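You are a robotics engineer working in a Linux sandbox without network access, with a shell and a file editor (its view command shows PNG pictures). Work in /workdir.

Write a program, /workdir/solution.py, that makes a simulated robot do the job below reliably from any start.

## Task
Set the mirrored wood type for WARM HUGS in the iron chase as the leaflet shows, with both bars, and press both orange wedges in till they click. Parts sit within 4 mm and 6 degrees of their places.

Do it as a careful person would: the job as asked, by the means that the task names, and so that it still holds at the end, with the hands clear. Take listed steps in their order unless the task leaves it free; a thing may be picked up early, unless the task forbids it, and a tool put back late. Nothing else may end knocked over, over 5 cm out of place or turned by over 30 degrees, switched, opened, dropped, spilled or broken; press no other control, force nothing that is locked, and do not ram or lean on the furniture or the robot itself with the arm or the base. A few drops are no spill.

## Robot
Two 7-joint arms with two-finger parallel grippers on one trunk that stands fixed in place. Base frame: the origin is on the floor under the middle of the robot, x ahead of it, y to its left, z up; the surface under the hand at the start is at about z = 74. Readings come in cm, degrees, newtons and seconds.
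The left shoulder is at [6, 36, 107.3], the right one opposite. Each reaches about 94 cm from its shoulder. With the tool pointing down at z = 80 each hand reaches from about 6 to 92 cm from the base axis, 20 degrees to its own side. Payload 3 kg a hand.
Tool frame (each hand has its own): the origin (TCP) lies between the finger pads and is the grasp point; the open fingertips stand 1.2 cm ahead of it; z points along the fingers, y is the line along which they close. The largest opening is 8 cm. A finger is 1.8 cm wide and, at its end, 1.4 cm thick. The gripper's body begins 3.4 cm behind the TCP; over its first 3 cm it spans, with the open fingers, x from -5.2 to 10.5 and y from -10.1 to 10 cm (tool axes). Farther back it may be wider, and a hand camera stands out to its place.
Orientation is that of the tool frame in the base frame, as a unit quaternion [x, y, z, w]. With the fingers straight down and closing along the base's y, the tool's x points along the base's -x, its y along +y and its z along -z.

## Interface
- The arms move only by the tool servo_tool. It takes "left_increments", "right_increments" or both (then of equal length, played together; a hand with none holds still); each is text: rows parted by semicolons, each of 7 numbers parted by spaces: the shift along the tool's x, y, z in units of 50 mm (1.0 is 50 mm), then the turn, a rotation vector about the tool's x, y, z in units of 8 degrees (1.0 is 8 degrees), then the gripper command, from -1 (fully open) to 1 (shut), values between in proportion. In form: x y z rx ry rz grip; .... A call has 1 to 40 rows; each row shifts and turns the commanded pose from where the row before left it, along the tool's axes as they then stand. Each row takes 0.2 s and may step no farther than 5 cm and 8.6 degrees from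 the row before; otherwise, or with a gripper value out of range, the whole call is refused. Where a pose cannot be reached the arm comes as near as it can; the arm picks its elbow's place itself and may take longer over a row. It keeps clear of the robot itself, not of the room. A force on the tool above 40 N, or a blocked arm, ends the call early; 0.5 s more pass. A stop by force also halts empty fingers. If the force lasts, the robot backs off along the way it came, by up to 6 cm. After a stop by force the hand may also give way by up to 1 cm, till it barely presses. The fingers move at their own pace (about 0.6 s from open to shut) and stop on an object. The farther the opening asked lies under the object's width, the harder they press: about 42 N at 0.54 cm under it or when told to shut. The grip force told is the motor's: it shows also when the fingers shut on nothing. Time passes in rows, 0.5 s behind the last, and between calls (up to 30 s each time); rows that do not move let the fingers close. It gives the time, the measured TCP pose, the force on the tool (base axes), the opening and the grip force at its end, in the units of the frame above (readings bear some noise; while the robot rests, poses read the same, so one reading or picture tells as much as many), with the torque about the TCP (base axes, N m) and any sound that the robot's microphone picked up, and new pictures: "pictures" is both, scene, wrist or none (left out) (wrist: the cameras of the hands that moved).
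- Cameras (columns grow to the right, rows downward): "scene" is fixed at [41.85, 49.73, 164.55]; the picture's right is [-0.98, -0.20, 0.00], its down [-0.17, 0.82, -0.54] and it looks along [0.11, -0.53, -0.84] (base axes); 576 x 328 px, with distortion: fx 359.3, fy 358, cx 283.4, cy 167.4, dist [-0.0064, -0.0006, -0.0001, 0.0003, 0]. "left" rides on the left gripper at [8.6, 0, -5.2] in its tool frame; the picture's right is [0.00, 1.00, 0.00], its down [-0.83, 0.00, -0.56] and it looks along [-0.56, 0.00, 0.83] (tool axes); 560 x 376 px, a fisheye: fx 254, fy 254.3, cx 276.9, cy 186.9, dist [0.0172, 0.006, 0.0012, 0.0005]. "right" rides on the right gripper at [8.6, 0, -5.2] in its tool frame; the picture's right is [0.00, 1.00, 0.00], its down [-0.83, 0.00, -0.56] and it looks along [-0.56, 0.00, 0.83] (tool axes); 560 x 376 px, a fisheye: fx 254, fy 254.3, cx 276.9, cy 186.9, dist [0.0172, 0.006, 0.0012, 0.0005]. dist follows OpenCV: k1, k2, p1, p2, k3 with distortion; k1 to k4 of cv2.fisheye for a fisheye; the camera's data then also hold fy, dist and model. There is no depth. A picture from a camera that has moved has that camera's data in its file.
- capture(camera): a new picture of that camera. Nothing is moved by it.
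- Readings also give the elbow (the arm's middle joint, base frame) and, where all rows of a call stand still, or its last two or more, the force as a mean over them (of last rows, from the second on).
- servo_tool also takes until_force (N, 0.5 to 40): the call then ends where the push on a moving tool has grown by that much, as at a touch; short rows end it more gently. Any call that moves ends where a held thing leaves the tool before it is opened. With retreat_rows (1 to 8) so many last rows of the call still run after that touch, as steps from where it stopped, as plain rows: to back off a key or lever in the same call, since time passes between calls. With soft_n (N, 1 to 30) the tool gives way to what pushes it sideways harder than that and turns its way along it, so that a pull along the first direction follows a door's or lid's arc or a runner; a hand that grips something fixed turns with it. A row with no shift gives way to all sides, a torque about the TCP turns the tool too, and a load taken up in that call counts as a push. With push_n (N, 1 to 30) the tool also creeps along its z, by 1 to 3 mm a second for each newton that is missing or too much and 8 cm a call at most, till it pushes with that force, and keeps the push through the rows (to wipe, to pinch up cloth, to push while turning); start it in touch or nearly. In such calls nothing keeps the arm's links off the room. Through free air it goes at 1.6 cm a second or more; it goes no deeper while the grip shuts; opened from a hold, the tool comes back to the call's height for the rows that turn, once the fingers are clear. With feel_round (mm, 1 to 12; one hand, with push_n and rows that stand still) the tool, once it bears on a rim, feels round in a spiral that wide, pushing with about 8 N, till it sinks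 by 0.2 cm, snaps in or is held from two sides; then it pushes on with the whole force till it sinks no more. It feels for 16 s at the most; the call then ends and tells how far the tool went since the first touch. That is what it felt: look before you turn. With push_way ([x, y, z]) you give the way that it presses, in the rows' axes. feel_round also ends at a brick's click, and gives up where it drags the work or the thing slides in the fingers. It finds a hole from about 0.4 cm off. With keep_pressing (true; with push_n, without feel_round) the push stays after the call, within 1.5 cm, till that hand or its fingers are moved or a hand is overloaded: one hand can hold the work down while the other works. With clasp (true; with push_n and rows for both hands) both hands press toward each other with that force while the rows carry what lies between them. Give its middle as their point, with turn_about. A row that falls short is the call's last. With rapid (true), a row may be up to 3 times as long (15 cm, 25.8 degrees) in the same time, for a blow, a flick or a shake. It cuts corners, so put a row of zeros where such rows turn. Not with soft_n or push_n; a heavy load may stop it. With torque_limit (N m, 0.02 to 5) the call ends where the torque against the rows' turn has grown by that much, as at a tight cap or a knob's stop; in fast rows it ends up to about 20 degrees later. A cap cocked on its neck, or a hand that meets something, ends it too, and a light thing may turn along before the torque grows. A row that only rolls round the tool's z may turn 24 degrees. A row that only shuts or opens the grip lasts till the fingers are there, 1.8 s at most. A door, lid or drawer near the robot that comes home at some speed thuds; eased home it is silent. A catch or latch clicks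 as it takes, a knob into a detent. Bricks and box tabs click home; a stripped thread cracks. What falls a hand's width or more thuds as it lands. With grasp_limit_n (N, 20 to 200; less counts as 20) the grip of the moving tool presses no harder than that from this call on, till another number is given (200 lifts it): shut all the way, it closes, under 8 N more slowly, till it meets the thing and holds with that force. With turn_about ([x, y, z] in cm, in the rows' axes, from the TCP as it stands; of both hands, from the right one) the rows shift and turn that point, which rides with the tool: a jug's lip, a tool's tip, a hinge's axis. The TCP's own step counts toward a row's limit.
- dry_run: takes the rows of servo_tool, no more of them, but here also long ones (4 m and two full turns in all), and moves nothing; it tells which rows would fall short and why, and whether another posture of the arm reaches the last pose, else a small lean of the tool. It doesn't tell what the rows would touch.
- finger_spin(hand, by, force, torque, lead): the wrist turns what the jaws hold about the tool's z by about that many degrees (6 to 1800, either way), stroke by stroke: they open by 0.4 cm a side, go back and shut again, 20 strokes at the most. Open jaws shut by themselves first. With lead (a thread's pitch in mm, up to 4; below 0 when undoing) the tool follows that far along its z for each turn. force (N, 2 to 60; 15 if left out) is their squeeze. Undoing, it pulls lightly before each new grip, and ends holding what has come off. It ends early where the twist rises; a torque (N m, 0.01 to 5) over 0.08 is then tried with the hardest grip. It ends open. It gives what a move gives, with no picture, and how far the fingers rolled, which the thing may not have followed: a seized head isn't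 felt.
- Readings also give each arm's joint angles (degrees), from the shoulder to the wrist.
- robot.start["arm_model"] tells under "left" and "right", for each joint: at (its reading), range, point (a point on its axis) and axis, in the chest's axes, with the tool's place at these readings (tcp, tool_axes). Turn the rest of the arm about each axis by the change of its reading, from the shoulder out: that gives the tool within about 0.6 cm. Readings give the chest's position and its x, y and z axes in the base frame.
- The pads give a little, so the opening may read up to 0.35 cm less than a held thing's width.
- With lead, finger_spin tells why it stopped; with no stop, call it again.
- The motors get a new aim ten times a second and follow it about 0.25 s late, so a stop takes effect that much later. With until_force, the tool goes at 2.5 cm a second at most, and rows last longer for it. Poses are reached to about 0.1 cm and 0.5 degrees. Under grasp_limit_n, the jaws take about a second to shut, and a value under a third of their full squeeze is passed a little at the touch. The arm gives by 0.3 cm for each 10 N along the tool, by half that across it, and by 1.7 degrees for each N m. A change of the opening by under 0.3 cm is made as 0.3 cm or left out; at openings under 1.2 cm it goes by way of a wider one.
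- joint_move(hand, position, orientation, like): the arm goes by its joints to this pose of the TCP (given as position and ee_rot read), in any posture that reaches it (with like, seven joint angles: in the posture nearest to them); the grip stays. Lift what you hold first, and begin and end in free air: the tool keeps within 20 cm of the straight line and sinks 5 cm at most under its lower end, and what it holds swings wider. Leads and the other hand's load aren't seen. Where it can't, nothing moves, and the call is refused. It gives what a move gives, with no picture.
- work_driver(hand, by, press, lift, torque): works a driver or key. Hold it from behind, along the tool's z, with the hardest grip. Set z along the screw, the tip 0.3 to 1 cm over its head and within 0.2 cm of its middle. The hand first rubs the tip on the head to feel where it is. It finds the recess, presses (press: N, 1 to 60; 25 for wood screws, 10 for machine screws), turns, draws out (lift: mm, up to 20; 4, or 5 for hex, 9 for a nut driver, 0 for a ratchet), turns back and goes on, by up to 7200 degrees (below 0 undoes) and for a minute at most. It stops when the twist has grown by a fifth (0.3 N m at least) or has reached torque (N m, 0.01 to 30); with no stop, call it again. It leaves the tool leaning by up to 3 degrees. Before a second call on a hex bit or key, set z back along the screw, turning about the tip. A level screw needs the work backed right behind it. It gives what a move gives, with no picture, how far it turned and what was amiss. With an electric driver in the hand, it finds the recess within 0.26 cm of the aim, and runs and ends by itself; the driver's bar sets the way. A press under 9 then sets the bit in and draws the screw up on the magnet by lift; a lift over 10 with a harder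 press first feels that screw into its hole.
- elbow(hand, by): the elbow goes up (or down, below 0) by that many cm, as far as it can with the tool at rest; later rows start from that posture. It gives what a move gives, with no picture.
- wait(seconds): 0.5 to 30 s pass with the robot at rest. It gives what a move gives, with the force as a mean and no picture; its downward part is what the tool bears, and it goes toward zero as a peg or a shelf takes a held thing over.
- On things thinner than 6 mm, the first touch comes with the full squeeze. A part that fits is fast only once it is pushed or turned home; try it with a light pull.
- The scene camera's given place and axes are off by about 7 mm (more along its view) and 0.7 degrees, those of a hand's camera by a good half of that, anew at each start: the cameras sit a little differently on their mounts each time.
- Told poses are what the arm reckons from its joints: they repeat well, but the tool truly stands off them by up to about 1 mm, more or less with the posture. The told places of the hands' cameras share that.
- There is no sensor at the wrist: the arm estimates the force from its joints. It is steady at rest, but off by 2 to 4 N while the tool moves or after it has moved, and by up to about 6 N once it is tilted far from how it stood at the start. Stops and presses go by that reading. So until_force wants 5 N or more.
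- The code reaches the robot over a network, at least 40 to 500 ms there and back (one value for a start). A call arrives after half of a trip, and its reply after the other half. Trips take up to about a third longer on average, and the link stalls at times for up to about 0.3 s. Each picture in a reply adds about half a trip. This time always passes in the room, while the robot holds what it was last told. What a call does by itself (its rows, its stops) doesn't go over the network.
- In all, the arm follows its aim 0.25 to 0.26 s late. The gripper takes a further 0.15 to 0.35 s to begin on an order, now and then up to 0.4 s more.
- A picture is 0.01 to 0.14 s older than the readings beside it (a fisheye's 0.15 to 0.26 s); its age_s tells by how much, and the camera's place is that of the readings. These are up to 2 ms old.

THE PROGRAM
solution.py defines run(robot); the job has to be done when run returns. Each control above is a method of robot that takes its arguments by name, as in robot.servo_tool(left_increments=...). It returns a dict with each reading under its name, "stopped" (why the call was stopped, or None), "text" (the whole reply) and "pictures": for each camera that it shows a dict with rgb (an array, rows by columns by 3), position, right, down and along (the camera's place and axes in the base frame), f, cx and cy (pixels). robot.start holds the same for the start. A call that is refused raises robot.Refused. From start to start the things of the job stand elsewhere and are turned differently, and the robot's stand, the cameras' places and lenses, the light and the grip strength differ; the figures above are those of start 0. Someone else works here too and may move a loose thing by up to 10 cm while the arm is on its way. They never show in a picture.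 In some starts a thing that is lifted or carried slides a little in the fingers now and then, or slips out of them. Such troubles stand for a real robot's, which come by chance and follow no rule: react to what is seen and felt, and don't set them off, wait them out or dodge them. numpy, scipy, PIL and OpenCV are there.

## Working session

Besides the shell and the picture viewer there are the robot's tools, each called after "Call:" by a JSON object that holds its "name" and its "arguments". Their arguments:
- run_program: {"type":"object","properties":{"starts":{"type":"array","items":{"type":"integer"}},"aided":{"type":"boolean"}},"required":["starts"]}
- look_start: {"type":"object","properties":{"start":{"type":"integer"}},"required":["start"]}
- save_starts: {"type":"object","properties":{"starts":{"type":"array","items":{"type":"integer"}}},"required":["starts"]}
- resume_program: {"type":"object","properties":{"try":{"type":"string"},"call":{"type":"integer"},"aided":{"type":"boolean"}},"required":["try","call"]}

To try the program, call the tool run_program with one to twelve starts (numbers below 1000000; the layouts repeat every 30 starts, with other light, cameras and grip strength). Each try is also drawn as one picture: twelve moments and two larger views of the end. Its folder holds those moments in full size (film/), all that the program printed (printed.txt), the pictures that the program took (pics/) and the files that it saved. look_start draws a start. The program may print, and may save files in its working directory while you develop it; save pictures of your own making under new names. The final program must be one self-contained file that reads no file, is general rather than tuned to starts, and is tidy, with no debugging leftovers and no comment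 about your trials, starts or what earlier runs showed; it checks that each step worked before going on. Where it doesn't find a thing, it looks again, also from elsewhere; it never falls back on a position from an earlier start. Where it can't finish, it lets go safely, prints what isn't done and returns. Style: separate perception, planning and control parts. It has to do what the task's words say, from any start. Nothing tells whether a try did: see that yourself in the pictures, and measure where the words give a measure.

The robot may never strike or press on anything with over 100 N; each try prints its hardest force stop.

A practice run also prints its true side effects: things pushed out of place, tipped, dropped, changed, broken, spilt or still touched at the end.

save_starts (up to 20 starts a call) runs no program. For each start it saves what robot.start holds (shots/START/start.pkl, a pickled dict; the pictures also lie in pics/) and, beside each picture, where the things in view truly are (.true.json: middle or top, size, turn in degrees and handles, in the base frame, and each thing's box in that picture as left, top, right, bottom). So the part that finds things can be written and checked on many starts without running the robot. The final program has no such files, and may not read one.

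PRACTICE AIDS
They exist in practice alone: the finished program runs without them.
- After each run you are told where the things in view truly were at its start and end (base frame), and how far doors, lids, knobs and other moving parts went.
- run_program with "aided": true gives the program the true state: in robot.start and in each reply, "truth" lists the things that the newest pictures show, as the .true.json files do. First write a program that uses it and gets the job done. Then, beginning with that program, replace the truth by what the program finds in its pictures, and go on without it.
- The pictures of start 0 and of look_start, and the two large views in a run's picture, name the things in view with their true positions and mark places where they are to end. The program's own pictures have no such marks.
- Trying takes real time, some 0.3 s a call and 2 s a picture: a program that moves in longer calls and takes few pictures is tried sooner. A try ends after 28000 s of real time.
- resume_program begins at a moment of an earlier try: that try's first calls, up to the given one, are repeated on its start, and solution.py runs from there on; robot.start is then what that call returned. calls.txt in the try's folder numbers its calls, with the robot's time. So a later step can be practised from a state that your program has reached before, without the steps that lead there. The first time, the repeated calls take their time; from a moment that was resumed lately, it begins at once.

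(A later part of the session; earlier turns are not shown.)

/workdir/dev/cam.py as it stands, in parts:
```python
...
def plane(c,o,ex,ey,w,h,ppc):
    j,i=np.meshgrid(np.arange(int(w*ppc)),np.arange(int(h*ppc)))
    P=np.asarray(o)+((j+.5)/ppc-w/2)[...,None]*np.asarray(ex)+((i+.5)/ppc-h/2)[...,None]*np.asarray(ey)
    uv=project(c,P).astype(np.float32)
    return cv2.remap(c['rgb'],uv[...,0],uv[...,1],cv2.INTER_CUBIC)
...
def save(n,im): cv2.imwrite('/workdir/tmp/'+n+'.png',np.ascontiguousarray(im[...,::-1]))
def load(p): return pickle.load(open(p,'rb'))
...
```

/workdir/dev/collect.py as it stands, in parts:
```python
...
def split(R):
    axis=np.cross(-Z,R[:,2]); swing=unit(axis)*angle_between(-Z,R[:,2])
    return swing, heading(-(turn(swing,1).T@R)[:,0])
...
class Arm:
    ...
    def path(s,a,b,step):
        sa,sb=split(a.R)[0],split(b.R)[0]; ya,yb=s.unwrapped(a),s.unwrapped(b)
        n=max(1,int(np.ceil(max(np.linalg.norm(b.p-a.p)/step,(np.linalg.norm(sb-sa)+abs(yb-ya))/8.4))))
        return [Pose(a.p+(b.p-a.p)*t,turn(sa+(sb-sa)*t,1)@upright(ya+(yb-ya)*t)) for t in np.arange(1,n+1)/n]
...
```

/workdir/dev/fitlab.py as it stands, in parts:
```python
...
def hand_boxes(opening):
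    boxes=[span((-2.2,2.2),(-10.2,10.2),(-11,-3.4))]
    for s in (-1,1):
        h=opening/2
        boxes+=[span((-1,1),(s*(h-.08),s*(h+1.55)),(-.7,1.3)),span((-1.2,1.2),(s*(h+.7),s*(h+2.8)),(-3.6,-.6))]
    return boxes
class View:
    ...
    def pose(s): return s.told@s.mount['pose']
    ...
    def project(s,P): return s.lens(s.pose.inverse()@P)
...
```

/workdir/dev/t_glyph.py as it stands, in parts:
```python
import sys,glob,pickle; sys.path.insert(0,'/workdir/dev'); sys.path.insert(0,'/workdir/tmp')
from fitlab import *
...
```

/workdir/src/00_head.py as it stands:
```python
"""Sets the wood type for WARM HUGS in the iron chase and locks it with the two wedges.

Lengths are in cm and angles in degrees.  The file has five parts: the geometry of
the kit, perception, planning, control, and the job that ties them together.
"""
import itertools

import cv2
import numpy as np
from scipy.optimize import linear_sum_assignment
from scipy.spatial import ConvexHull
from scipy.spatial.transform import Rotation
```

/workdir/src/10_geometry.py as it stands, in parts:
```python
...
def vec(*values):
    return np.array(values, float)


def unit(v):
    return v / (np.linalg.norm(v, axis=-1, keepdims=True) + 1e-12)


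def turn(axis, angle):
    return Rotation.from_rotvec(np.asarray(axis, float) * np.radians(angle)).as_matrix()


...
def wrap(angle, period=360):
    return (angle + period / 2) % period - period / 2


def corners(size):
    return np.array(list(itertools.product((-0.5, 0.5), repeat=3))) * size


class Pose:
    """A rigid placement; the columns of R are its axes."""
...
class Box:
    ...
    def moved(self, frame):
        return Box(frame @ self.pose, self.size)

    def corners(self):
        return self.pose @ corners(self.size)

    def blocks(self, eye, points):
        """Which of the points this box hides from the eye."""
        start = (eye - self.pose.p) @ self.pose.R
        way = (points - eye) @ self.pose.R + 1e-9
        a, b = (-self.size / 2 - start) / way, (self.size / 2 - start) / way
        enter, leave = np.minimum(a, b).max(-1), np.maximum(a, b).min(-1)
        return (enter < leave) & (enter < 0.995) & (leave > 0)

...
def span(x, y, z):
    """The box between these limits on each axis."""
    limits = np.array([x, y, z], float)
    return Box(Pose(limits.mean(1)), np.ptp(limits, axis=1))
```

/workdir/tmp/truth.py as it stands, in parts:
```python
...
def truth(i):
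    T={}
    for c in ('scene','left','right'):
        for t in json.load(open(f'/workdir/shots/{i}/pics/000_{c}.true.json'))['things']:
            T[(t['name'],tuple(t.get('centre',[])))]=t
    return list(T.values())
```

View /workdir/tmp/a.png

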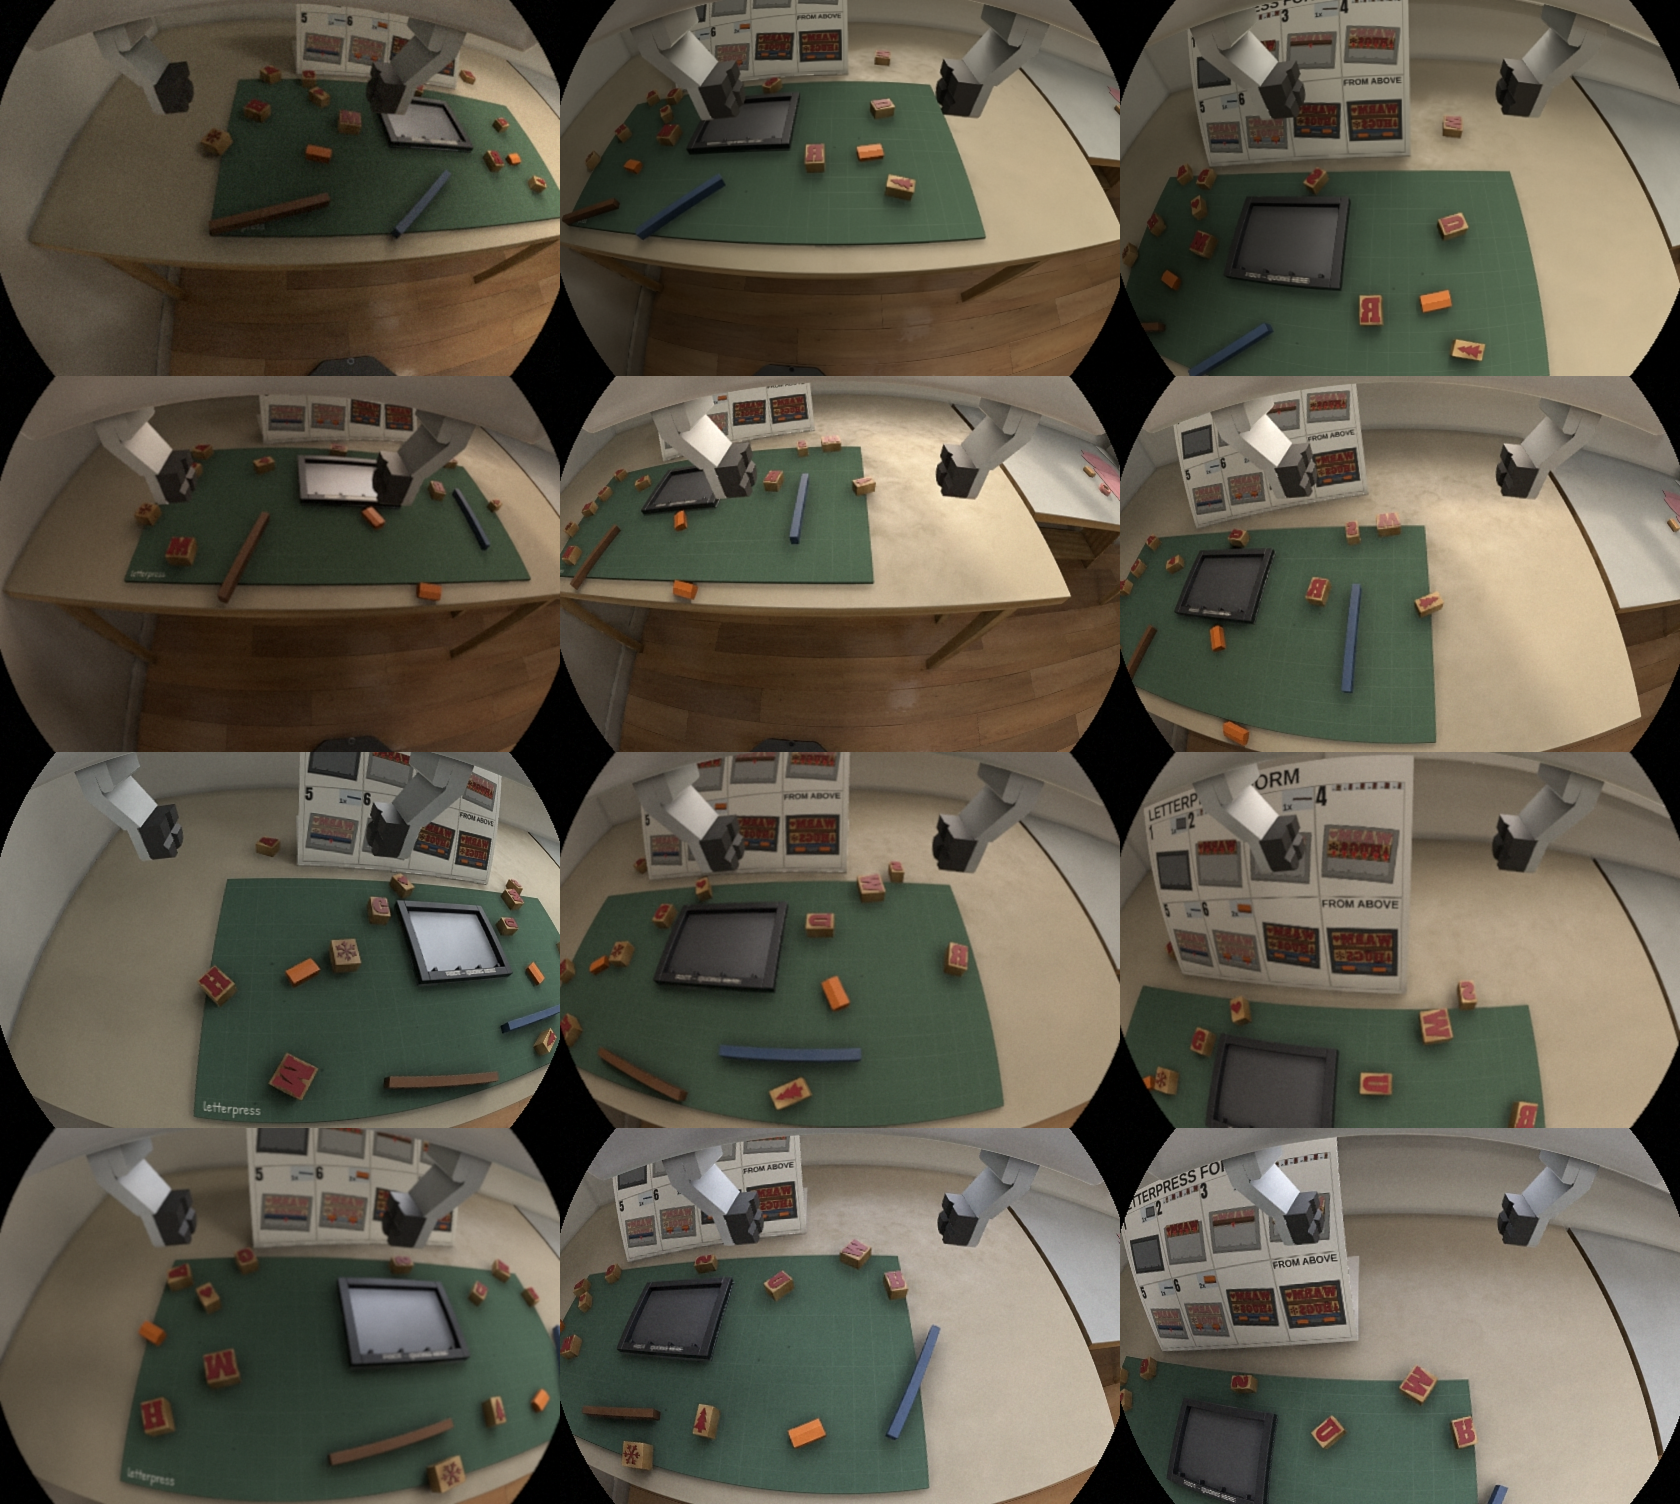

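```bash
cd /workdir && cat > dev/t_colour.py <<'EOF'
import sys,glob,pickle; sys.path.insert(0,'/workdir/dev')
from fitlab import *
from cam import load,save
import cam
np.set_printoptions(suppress=True,linewidth=200,precision=2)
W=800
im=np.full((W,2*W,3),255,np.uint8)
col={'red':(255,0,0),'wood':(200,180,0),'side':(120,120,0),'brown':(90,40,10),'blue':(0,0,255),'orange':(255,130,0),'green':(0,170,0),'table':(200,160,200),'iron':(0,0,0),'floor':(0,200,200)}
stats={}
for f in sorted(glob.glob('runs/011_start*/*_left.pkl')+glob.glob('runs/011_start*/*_right.pkl')):
    pic,p,R,T,op=load(f); v=View(pic,Pose(p,R),op,{'pose':Pose()}); rgb=cv2.GaussianBlur(pic['rgb'].astype(np.float32),(0,0),1.0)
    lg=np.log(rgb+4); U=lg[...,0]-lg[...,1]; V=lg[...,2]-lg[...,1]
    gm=(U<-.12)&(V<.1)&(rgb[...,1]>20)
    if gm.sum()<3000: continue
    g0=np.array([np.median(U[gm]),np.median(V[gm])]); stats.setdefault('g0',[]).append(g0)
    def at(P):
        P=np.atleast_2d(P); u=np.round(v.project(P)).astype(int)
        ok=(np.hypot(u[:,0]-277,u[:,1]-187)<250)&(u[:,1]>3)&(u[:,1]<372)
        for b in hand_boxes(op+.5): ok&=~b.moved(v.tool).blocks(v.pose.p,P)
        u=u[ok]; return np.c_[U[u[:,1],u[:,0]],V[u[:,1],u[:,0]],lg[u[:,1],u[:,0],1]]
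    S=[]
    for t in T:
        n=t['name']; c=np.array(t['centre']); F=Pose(c,turn(Z,t['yaw']))
        if np.linalg.norm(c-v.pose.p)>34: continue
        if 'block' in n and t['tilt']==0:
            g=np.array([[x,y,1.1] for x in np.linspace(-.4,.4,9)*t['size'][0] for y in np.linspace(-1.5,1.5,11)]); a=at(F@g)
            if len(a)>90:
                k=np.argsort(a[:,0]+a[:,1]); S+=[('red',a[k[-12]]),('wood',a[k[4]])]
            d=F.R.T@(v.pose.p-c); ax=np.argmax(np.abs(d[:2]))
            if abs(d[ax])/np.linalg.norm(d)>.45 and np.linalg.norm(d)<20:
                a=at(F@(np.eye(3)[ax]*np.sign(d[ax])*t['size'][ax]/2-.1*Z))
                S+=[('side',q) for q in a]
        for key,nm in (('reglet','brown'),('stick','blue'),('wedge','orange')):
            if key in n: S+=[(nm,q) for q in at(F@np.array([[-1,0,.2],[0,0,.2],[1,0,.2]]))]
        if 'chase' in n:
            S+=[('iron',q) for q in at(F@np.array([[0,0,-.4],[0,6.2,.8],[8.4,0,.8],[-8.4,0,.8]]))]
            S+=[('table',q) for q in at(c+np.array([[0,-44,-1.4],[0,44,-1.4],[15,5,-1.4]]))]
            S+=[('green',q) for q in at(c+np.array([[0,-12,-.8],[0,12,-.8],[-9,0,-.8]]))]
            S+=[('floor',q) for q in at(c+np.array([[-32,-12,-.8],[-32,12,-.8]]))]
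    for nm,q in S:
        stats.setdefault(nm,[]).append(q)
        for k,z in enumerate((q[:2],q[:2]-g0+[-.42,-.25])):
            cv2.circle(im,(int(k*W+W*.33+z[0]*380),int(W*.36-z[1]*330)),2,col[nm],-1)
for k in (0,1):
    for x in np.arange(-.6,1.41,.2): cv2.line(im,(int(k*W+W*.33+x*380),0),(int(k*W+W*.33+x*380),W),(220,220,220)); cv2.putText(im,'%.1f'%x,(int(k*W+W*.33+x*380),12),0,.4,(0,0,0))
    for y in np.arange(-1.4,.81,.2): cv2.line(im,(k*W,int(W*.36-y*330)),(k*W+W,int(W*.36-y*330)),(220,220,220)); cv2.putText(im,'%.1f'%y,(k*W,int(W*.36-y*330)),0,.4,(0,0,0))
for k,a in stats.items(): print(k,len(a),np.percentile(a,[3,50,97],axis=0).T.round(2).tolist())
save('a',im)
EOF
python3 dev/t_colour.py
```

```text
g0 187 [[-0.27, -0.22, -0.18], [-0.28, -0.23, -0.16]]
brown 129 [[0.26, 0.4, 0.47], [-0.59, -0.45, -0.24], [3.06, 4.01, 4.44]]
orange 279 [[0.45, 0.6, 0.66], [-1.06, -0.77, -0.4], [3.52, 4.49, 4.89]]
red 345 [[0.28, 0.72, 1.07], [-0.34, -0.04, 0.07], [3.38, 3.95, 4.65]]
wood 345 [[-0.23, 0.18, 0.32], [-0.56, -0.34, -0.15], [3.65, 4.36, 4.98]]
blue 81 [[-0.29, -0.19, -0.06], [0.09, 0.22, 0.29], [3.31, 4.31, 4.8]]
iron 225 [[-0.04, -0.0, 0.06], [-0.08, -0.0, 0.05], [3.16, 4.04, 4.96]]
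table 75 [[0.02, 0.08, 0.15], [-0.23, -0.18, -0.13], [4.29, 4.64, 5.21]]
green 136 [[-0.27, -0.22, -0.04], [-0.28, -0.2, -0.04], [3.82, 4.2, 4.48]]
floor 18 [[0.01, 0.08, 0.26], [-0.34, -0.11, 0.03], [3.15, 3.55, 4.66]]
side 96 [[0.08, 0.26, 0.38], [-0.75, -0.55, -0.42], [3.23, 3.78, 4.41]]
```

View /workdir/tmp/a.png

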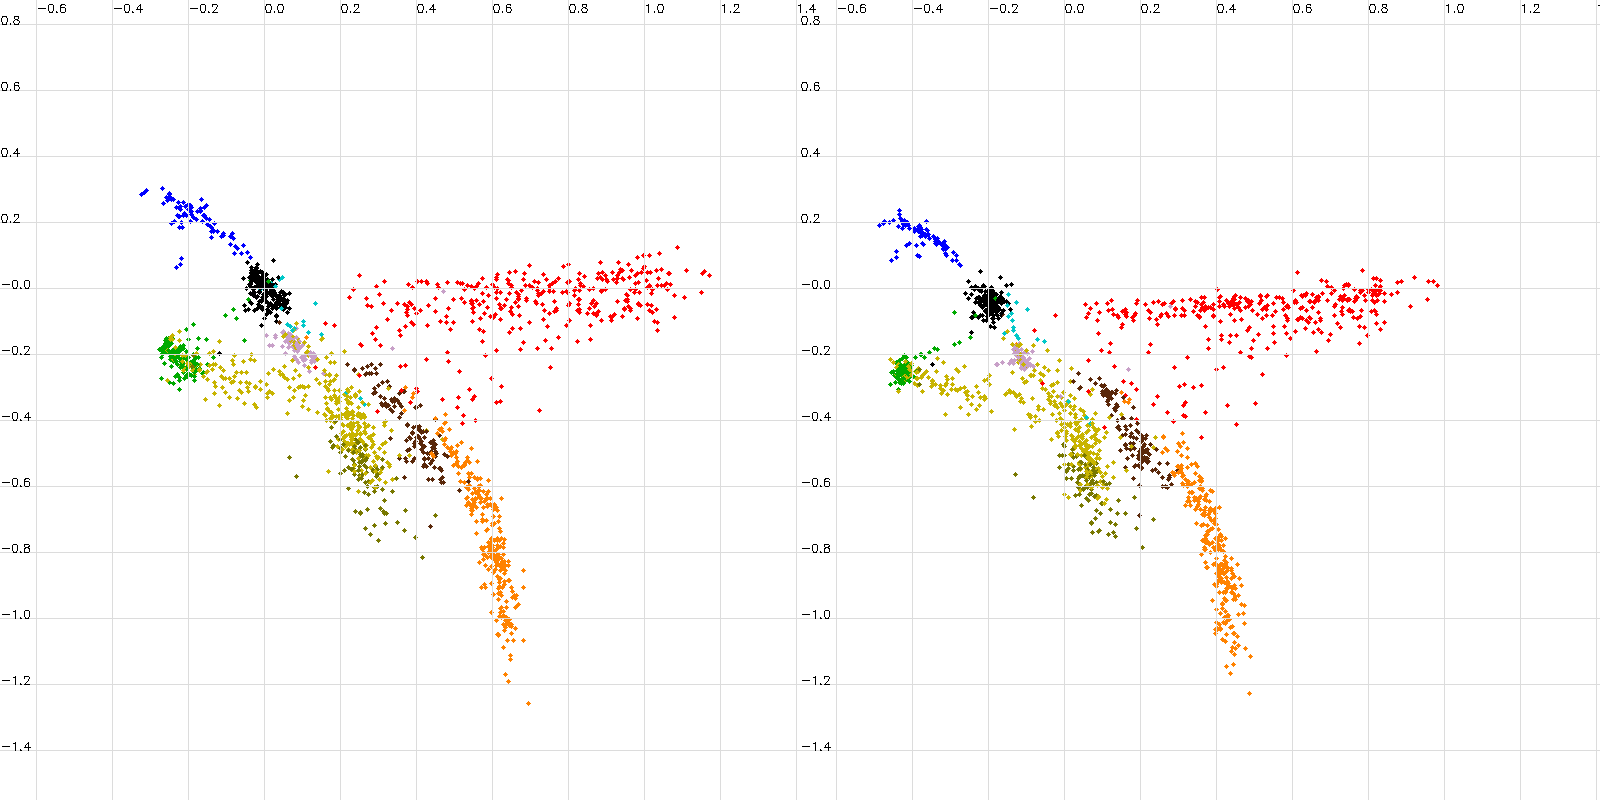

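```bash
cd /workdir && cat > dev/t_poly.py <<'EOF'
import sys,glob,pickle; sys.path.insert(0,'/workdir/dev')
from fitlab import *
from cam import load,save
import cam
R=load('tmp/rects.pkl'); ims=[]
def mag(im): return (im[...,0]+im[...,2]-2*im[...,1])/(im.sum(-1)/3+30)
for n,(a,b) in R.items():
    ims.append(cv2.resize(np.hstack([np.clip(a*1.5,0,255),np.clip(b*1.5,0,255)]),None,fx=.55,fy=.55))
ims.append(ims[0]*0)
A=np.vstack([np.hstack(ims[i:i+3]) for i in range(0,12,3)]).astype(np.uint8)
out=[]
for s in (9,16):
    pic,p,Rr,T,op=load(f'runs/011_start{s}/survey1_right.pkl'); L=load(f'runs/011_start{s}/truth.pkl')['letterpress leaflet']; print(L)
    F=Pose((*L['centre'][:2],74),turn(Z,L['yaw']+90))@Pose((-9.65,0,0),turn(Y,31))
    if s==9: pic=load(f'runs/011_start{s}/survey1_left.pkl')[0]
    im=cam.plane(pic,F@vec(0,0,15),-F.R[:,1],-F.R[:,2],48,34,15); im=np.clip(im*1.4,0,255).astype(np.uint8)
    for y in range(-20,21,5): cv2.line(im,(360-15*y,0),(360-15*y,510),(0,255,255),1)
    for z in range(0,31,5): cv2.line(im,(0,480-15*z),(720,480-15*z),(0,255,255),1)
    out.append(im)
B=np.hstack(out); B=np.pad(B,((0,0),(0,A.shape[1]-B.shape[1]),(0,0)))
save('a',np.vstack([A,B]))
EOF
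python3 dev/t_poly.py
```

```text
{'name': 'letterpress leaflet', 'centre': [88.2, -1.2, 87.3], 'size': [42.0, 19.3, 26.5], 'yaw': -89.0, 'tilt': 0, 'foot_top_z': [74.0, 100.5]}
{'name': 'letterpress leaflet', 'centre': [75.9, 0.8, 87.3], 'size': [42.0, 19.3, 26.5], 'yaw': -92.0, 'tilt': 0, 'foot_top_z': [74.0, 100.5]}
```

View /workdir/tmp/a.png

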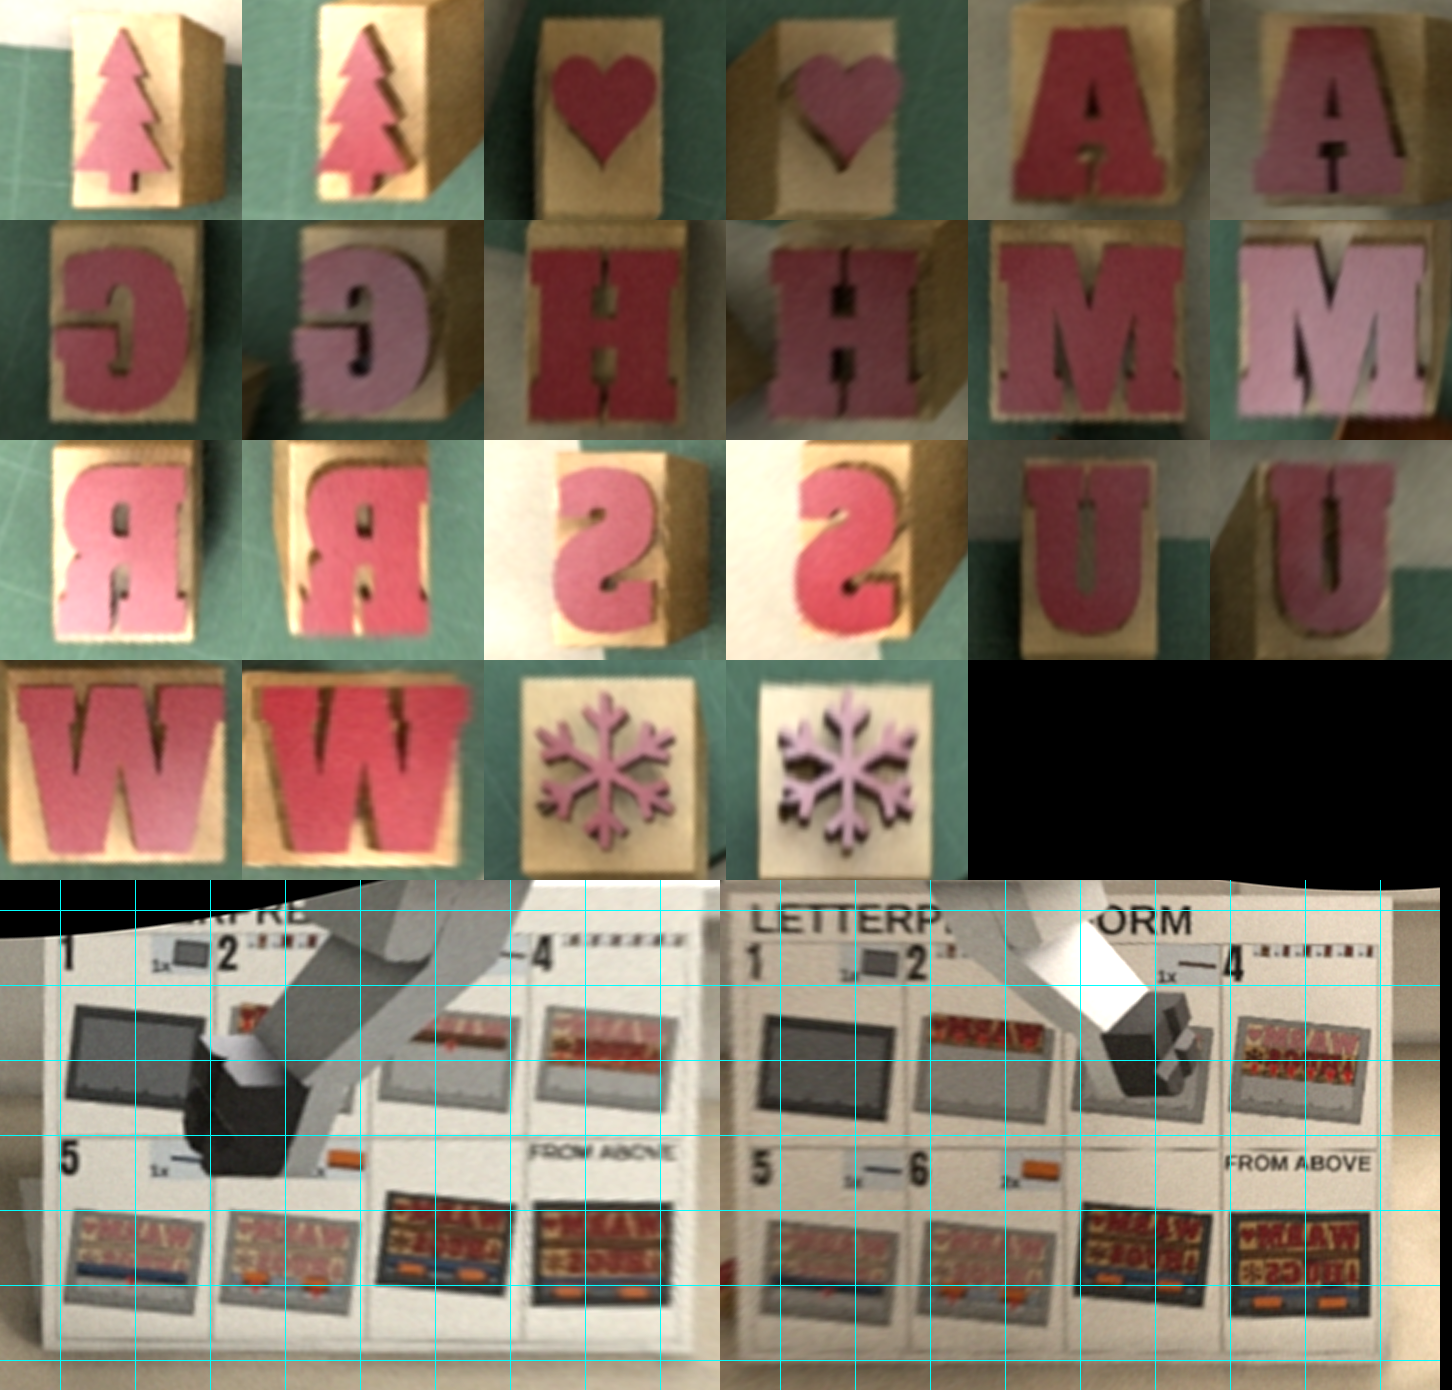

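```bash
cd /workdir && cat > dev/mkglyphs.py <<'EOF'
"""ink maps (100 px/cm, block centred, upright) -> src/15_glyphs.py"""
import sys,pickle,textwrap,numpy as np,cv2
NAMES={'heart':'heart_block','M':'letter_m_block','R':'letter_r_block','A':'letter_a_block','W':'letter_w_block','snowflake':'snowflake_block','S':'letter_s_block','G':'letter_g_block','U':'letter_u_block','H':'letter_h_block','fir':'fir_block'}
def write(maps,centre=True):
    out=['# Outlines of the inked faces, upright, in 0.1 mm from the middle of the block.\nGLYPHS = {']
    for n,m in maps.items():
        m=cv2.resize(m.astype(np.float32),None,fx=2,fy=2,interpolation=cv2.INTER_CUBIC)
        cs,h=cv2.findContours((m>.5).astype(np.uint8),cv2.RETR_CCOMP,cv2.CHAIN_APPROX_NONE)
        cs=sorted([c for c in cs if cv2.contourArea(c)>600],key=lambda c:-cv2.contourArea(c))
        P=[cv2.approxPolyDP(c,3.6,True)[:,0].astype(float) for c in cs]
        P=[np.c_[(p[:,0]+.5-m.shape[1]/2)/2,(m.shape[0]/2-p[:,1]-.5)/2] for p in P]
        mid=(P[0].max(0)+P[0].min(0))/2; print(n,[len(p) for p in P],np.ptp(P[0],axis=0),mid)
        if centre: P=[p-mid for p in P]
        t=' / '.join(' '.join('%d,%d'%(round(x),round(y)) for x,y in p) for p in P)
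        L=textwrap.wrap(t,88)
        out.append('    "%s": (\n'%n+'\n'.join('        "%s%s"'%(l,' ' if i<len(L)-1 else '') for i,l in enumerate(L))+'),')
    open('/workdir/src/21_glyphs.py','w').write('\n'.join(out)+'\n}\n\n\n')
if __name__=='__main__':
    R=pickle.load(open('/workdir/tmp/rects.pkl','rb')); maps={}
    for n,k in NAMES.items():
        im=R[k][0]; m=cv2.GaussianBlur((im[...,0]+im[...,2]-2*im[...,1])/(im.sum(-1)/3+30),(0,0),1.5)
        hi=np.percentile(m,96 if n!='snowflake' else 97); lo=np.median(m[m<hi*.3]); m=(m-lo)/(hi*.9-lo)
        if n=='snowflake':
            ys,xs=np.nonzero(m>.5); c=(xs.mean(),ys.mean())
            m=np.mean([cv2.warpAffine(m,cv2.getRotationMatrix2D(c,a,1),m.shape[::-1]) for a in range(0,360,60)],0)
        maps[n]=m
    write(maps)
EOF
python3 dev/mkglyphs.py
cat > src/20_kit.py <<'EOF'
# =============================================================================
# The kit and the form on the leaflet
#
# A part's x is its width or length, its y points to the head of the form and its z up.
# The chase's origin is the middle of its bed; its x points to the head rail.
# =============================================================================

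DEPTH, BODY, RELIEF = 3.6, 2.1, 0.2
BAR = (15.4, 1.2, 1.7)
RAIL, BED, BOARD = 1.2, 0.4, 0.6
INNER, OUTER = (5.6, 7.8), (6.9, 9.1)
RIBS = (-6.35, -2.05, 2.05, 6.35)

# The rows from left to right, as the type lies mirrored in the chase, with their widths.
FIRST_ROW = {"heart": 2.2, "M": 3.6, "R": 2.6, "A": 3.0, "W": 4.0}
SECOND_ROW = {"snowflake": 3.2, "S": 2.1, "G": 2.7, "U": 2.5, "H": 2.9, "fir": 2.0}

LEAFLET_SIZE, LEAFLET_LEAN = (42.0, 31.0), 31.0
LEAFLET_PANEL = (8.6, 6.2)
LEAFLET_PANELS = [(14.7, 19.2), (4.7, 19.2), (-5.2, 19.2), (-15.4, 19.2),
                  (14.7, 5.9), (4.7, 5.9), (-5.2, 7.2), (-15.4, 6.5)]

EOF
cat > src/22_shapes.py <<'EOF'
def edge_samples(a, b, first, second, step=0.25, margin=0.15):
    """Rows of point, direction and the two faces' normals along the edge from a to b."""
    a, b = np.asarray(a, float), np.asarray(b, float)
    length = np.linalg.norm(b - a)
    count = max(1, int(round((length - 2 * margin) / step)) + 1)
    along = np.linspace(margin, length - margin, count) if count > 1 else vec(length / 2)
    way = (b - a) / length
    return np.hstack([a + along[:, None] * way, np.tile(np.r_[way, first, second], (count, 1))])


def solid_edges(vertices):
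    planes = np.unique(ConvexHull(vertices).equations.round(6) + 0.0, axis=0)
    touching = np.abs(vertices @ planes[:, :3].T + planes[:, 3]) < 1e-4
    rows = []
    for i, j in itertools.combinations(range(len(planes)), 2):
        ends = vertices[touching[:, i] & touching[:, j]]
        if len(ends) == 2:
            rows.append(edge_samples(*ends, planes[i, :3], planes[j, :3]))
    return np.vstack(rows)


def outline_edges(loops, height):
    rows = []
    for index, loop in enumerate(loops):
        after = np.roll(loop, -1, axis=0)
        area = np.sum(loop[:, 0] * after[:, 1] - loop[:, 1] * after[:, 0])
        outward = np.sign(area) * (1 if index == 0 else -1)
        for a, b in zip(loop, after):
            if np.linalg.norm(b - a) > 0.12:
                side = unit(np.cross(np.r_[b - a, 0], Z)) * outward
                rows.append(edge_samples((*a, height), (*b, height), Z, side, 0.2, 0.08))
    return np.vstack(rows)


class Shape:
    """A convex part: its corners, its edges and, on a block, the raised glyph."""

    def __init__(self, kind, colour, vertices, glyph=None):
        self.kind, self.colour, self.vertices = kind, colour, vertices
        self.size = np.ptp(vertices, axis=0)
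        self.edges = solid_edges(vertices)
        self.solids = [Box(Pose(), self.size)]
        self.loops = []
        if glyph:
            self.loops = [np.array([pair.split(",") for pair in loop.split()], float) / 100
                          for loop in glyph.split("/")]
            self.outline = outline_edges(self.loops, BODY / 2 + RELIEF)
            limits = zip(self.loops[0].min(0), self.loops[0].max(0))
            self.solids.append(span(*limits, (BODY / 2, BODY / 2 + RELIEF)))

    def resting(self, place, R, ground):
        """The pose with these axes whose lowest corner touches the ground."""
        return Pose((place[0], place[1], ground - (self.vertices @ R.T)[:, 2].min()), R)


BLOCKS = {name: Shape("block", "wood", corners((width, DEPTH, BODY)), GLYPHS[name])
          for name, width in {**FIRST_ROW, **SECOND_ROW}.items()}
WEDGE = Shape("wedge", "orange", np.array(
    [(x, side * half, z) for x in (-1.8, 1.8) for side in (-1, 1)
     for half, z in ((0.7, 1.0), (0.7, -0.1), (0.4, -1.0))]))
WEDGES = ["left wedge", "right wedge"]
SHAPES = {**BLOCKS, "reglet": Shape("bar", "brown", corners(BAR)),
          "foot stick": Shape("bar", "blue", corners(BAR)), **dict.fromkeys(WEDGES, WEDGE)}


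def lay_out_form():
    """Each part's place in the chase, in the order of the leaflet's steps."""
    places, upright = {}, turn(Z, -90)
    head = INNER[0]
    for row, bar in ((FIRST_ROW, "reglet"), (SECOND_ROW, "foot stick")):
        left = INNER[1]
        for name, width in row.items():
            places[name] = Pose((head - DEPTH / 2, left - width / 2, BODY / 2), upright)
            left -= width
        places[bar] = Pose((head - DEPTH - BAR[1] / 2, 0, BAR[2] / 2), upright)
        head -= DEPTH + BAR[1]
    for name, y in zip(WEDGES, (np.mean(RIBS[2:]), np.mean(RIBS[:2]))):
        places[name] = Pose(((head - INNER[0]) / 2, y, WEDGE.size[2] / 2), upright)
    return places


def chase_model():
    """The solids of the chase and the upper edges of its rails."""
    (ix, iy), (ox, oy) = INNER, OUTER
    solids = [span((-ox, ox), (-oy, oy), (-BED, 0))]
    solids += [span((-ix, 0.6 - ix), (y - 0.23, y + 0.23), (0, RAIL)) for y in RIBS]
    edges = []
    for s in (-1, 1):
        solids += [span((s * ix, s * ox), (-oy, oy), (0, RAIL)),
                   span((-ox, ox), (s * iy, s * oy), (0, RAIL))]
        for x, y, out in ((ox, oy, s), (ix, iy, -s)):
            edges += [edge_samples((s * x, -y, RAIL), (s * x, y, RAIL), Z, out * X, 0.4),
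                      edge_samples((-x, s * y, RAIL), (x, s * y, RAIL), Z, out * Y, 0.4)]
    return solids, np.vstack(edges)


PLACES = lay_out_form()
CHASE_SOLIDS, CHASE_EDGES = chase_model()

HAND_BODY = [span((-2.3, 2.3), (-10.2, 10.2), (-11, -3.4)),
             span((2.3, 9.4), (-2.5, 2.5), (-11, -4.8)),
             span((9.4, 11.2), (-2.5, 2.5), (-11, -6.0)),
             span((-5.3, -2.3), (-5, 5), (-11, -4.5)),
             span((-7, 7), (-7, 7), (-30, -11))]
TIP = 1.2


def finger_solids(opening):
    half = opening / 2
    return [box for s in (-1, 1) for box in (
        span((-0.9, 0.9), (s * half, s * (half + 1.45)), (-0.6, TIP)),
        span((-1.2, 1.2), (s * (half + 0.3), s * (half + 2.9)), (-3.4, -0.6)))]


def hand_solids(tool, opening):
    return [box.moved(tool) for box in finger_solids(opening) + HAND_BODY]


EOF
wc src/21_glyphs.py
```

```text
heart [25] [192.5 195.5] [-2.   1.5]
M [67] [334. 305.] [3.75 0.25]
R [32, 9, 8] [238.5 316.5] [3. 1.]
A [29, 8] [270.  308.5] [-0.25 -4.  ]
W [58] [372.5 307.5] [0.  1.5]
snowflake [105] [242.  276.5] [ 2.25 -4.  ]
S [45] [182.  301.5] [-1.25 -0.5 ]
G [50] [246.  305.5] [ 1.25 -2.5 ]
U [27, 16] [223.5 305.5] [-2.5  0.5]
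H [43, 11, 12] [270.  311.5] [ -0.75 -10.  ]
fir [35] [164.5 296.5] [ 2. -5.]
  72  673 5251 src/21_glyphs.py
```

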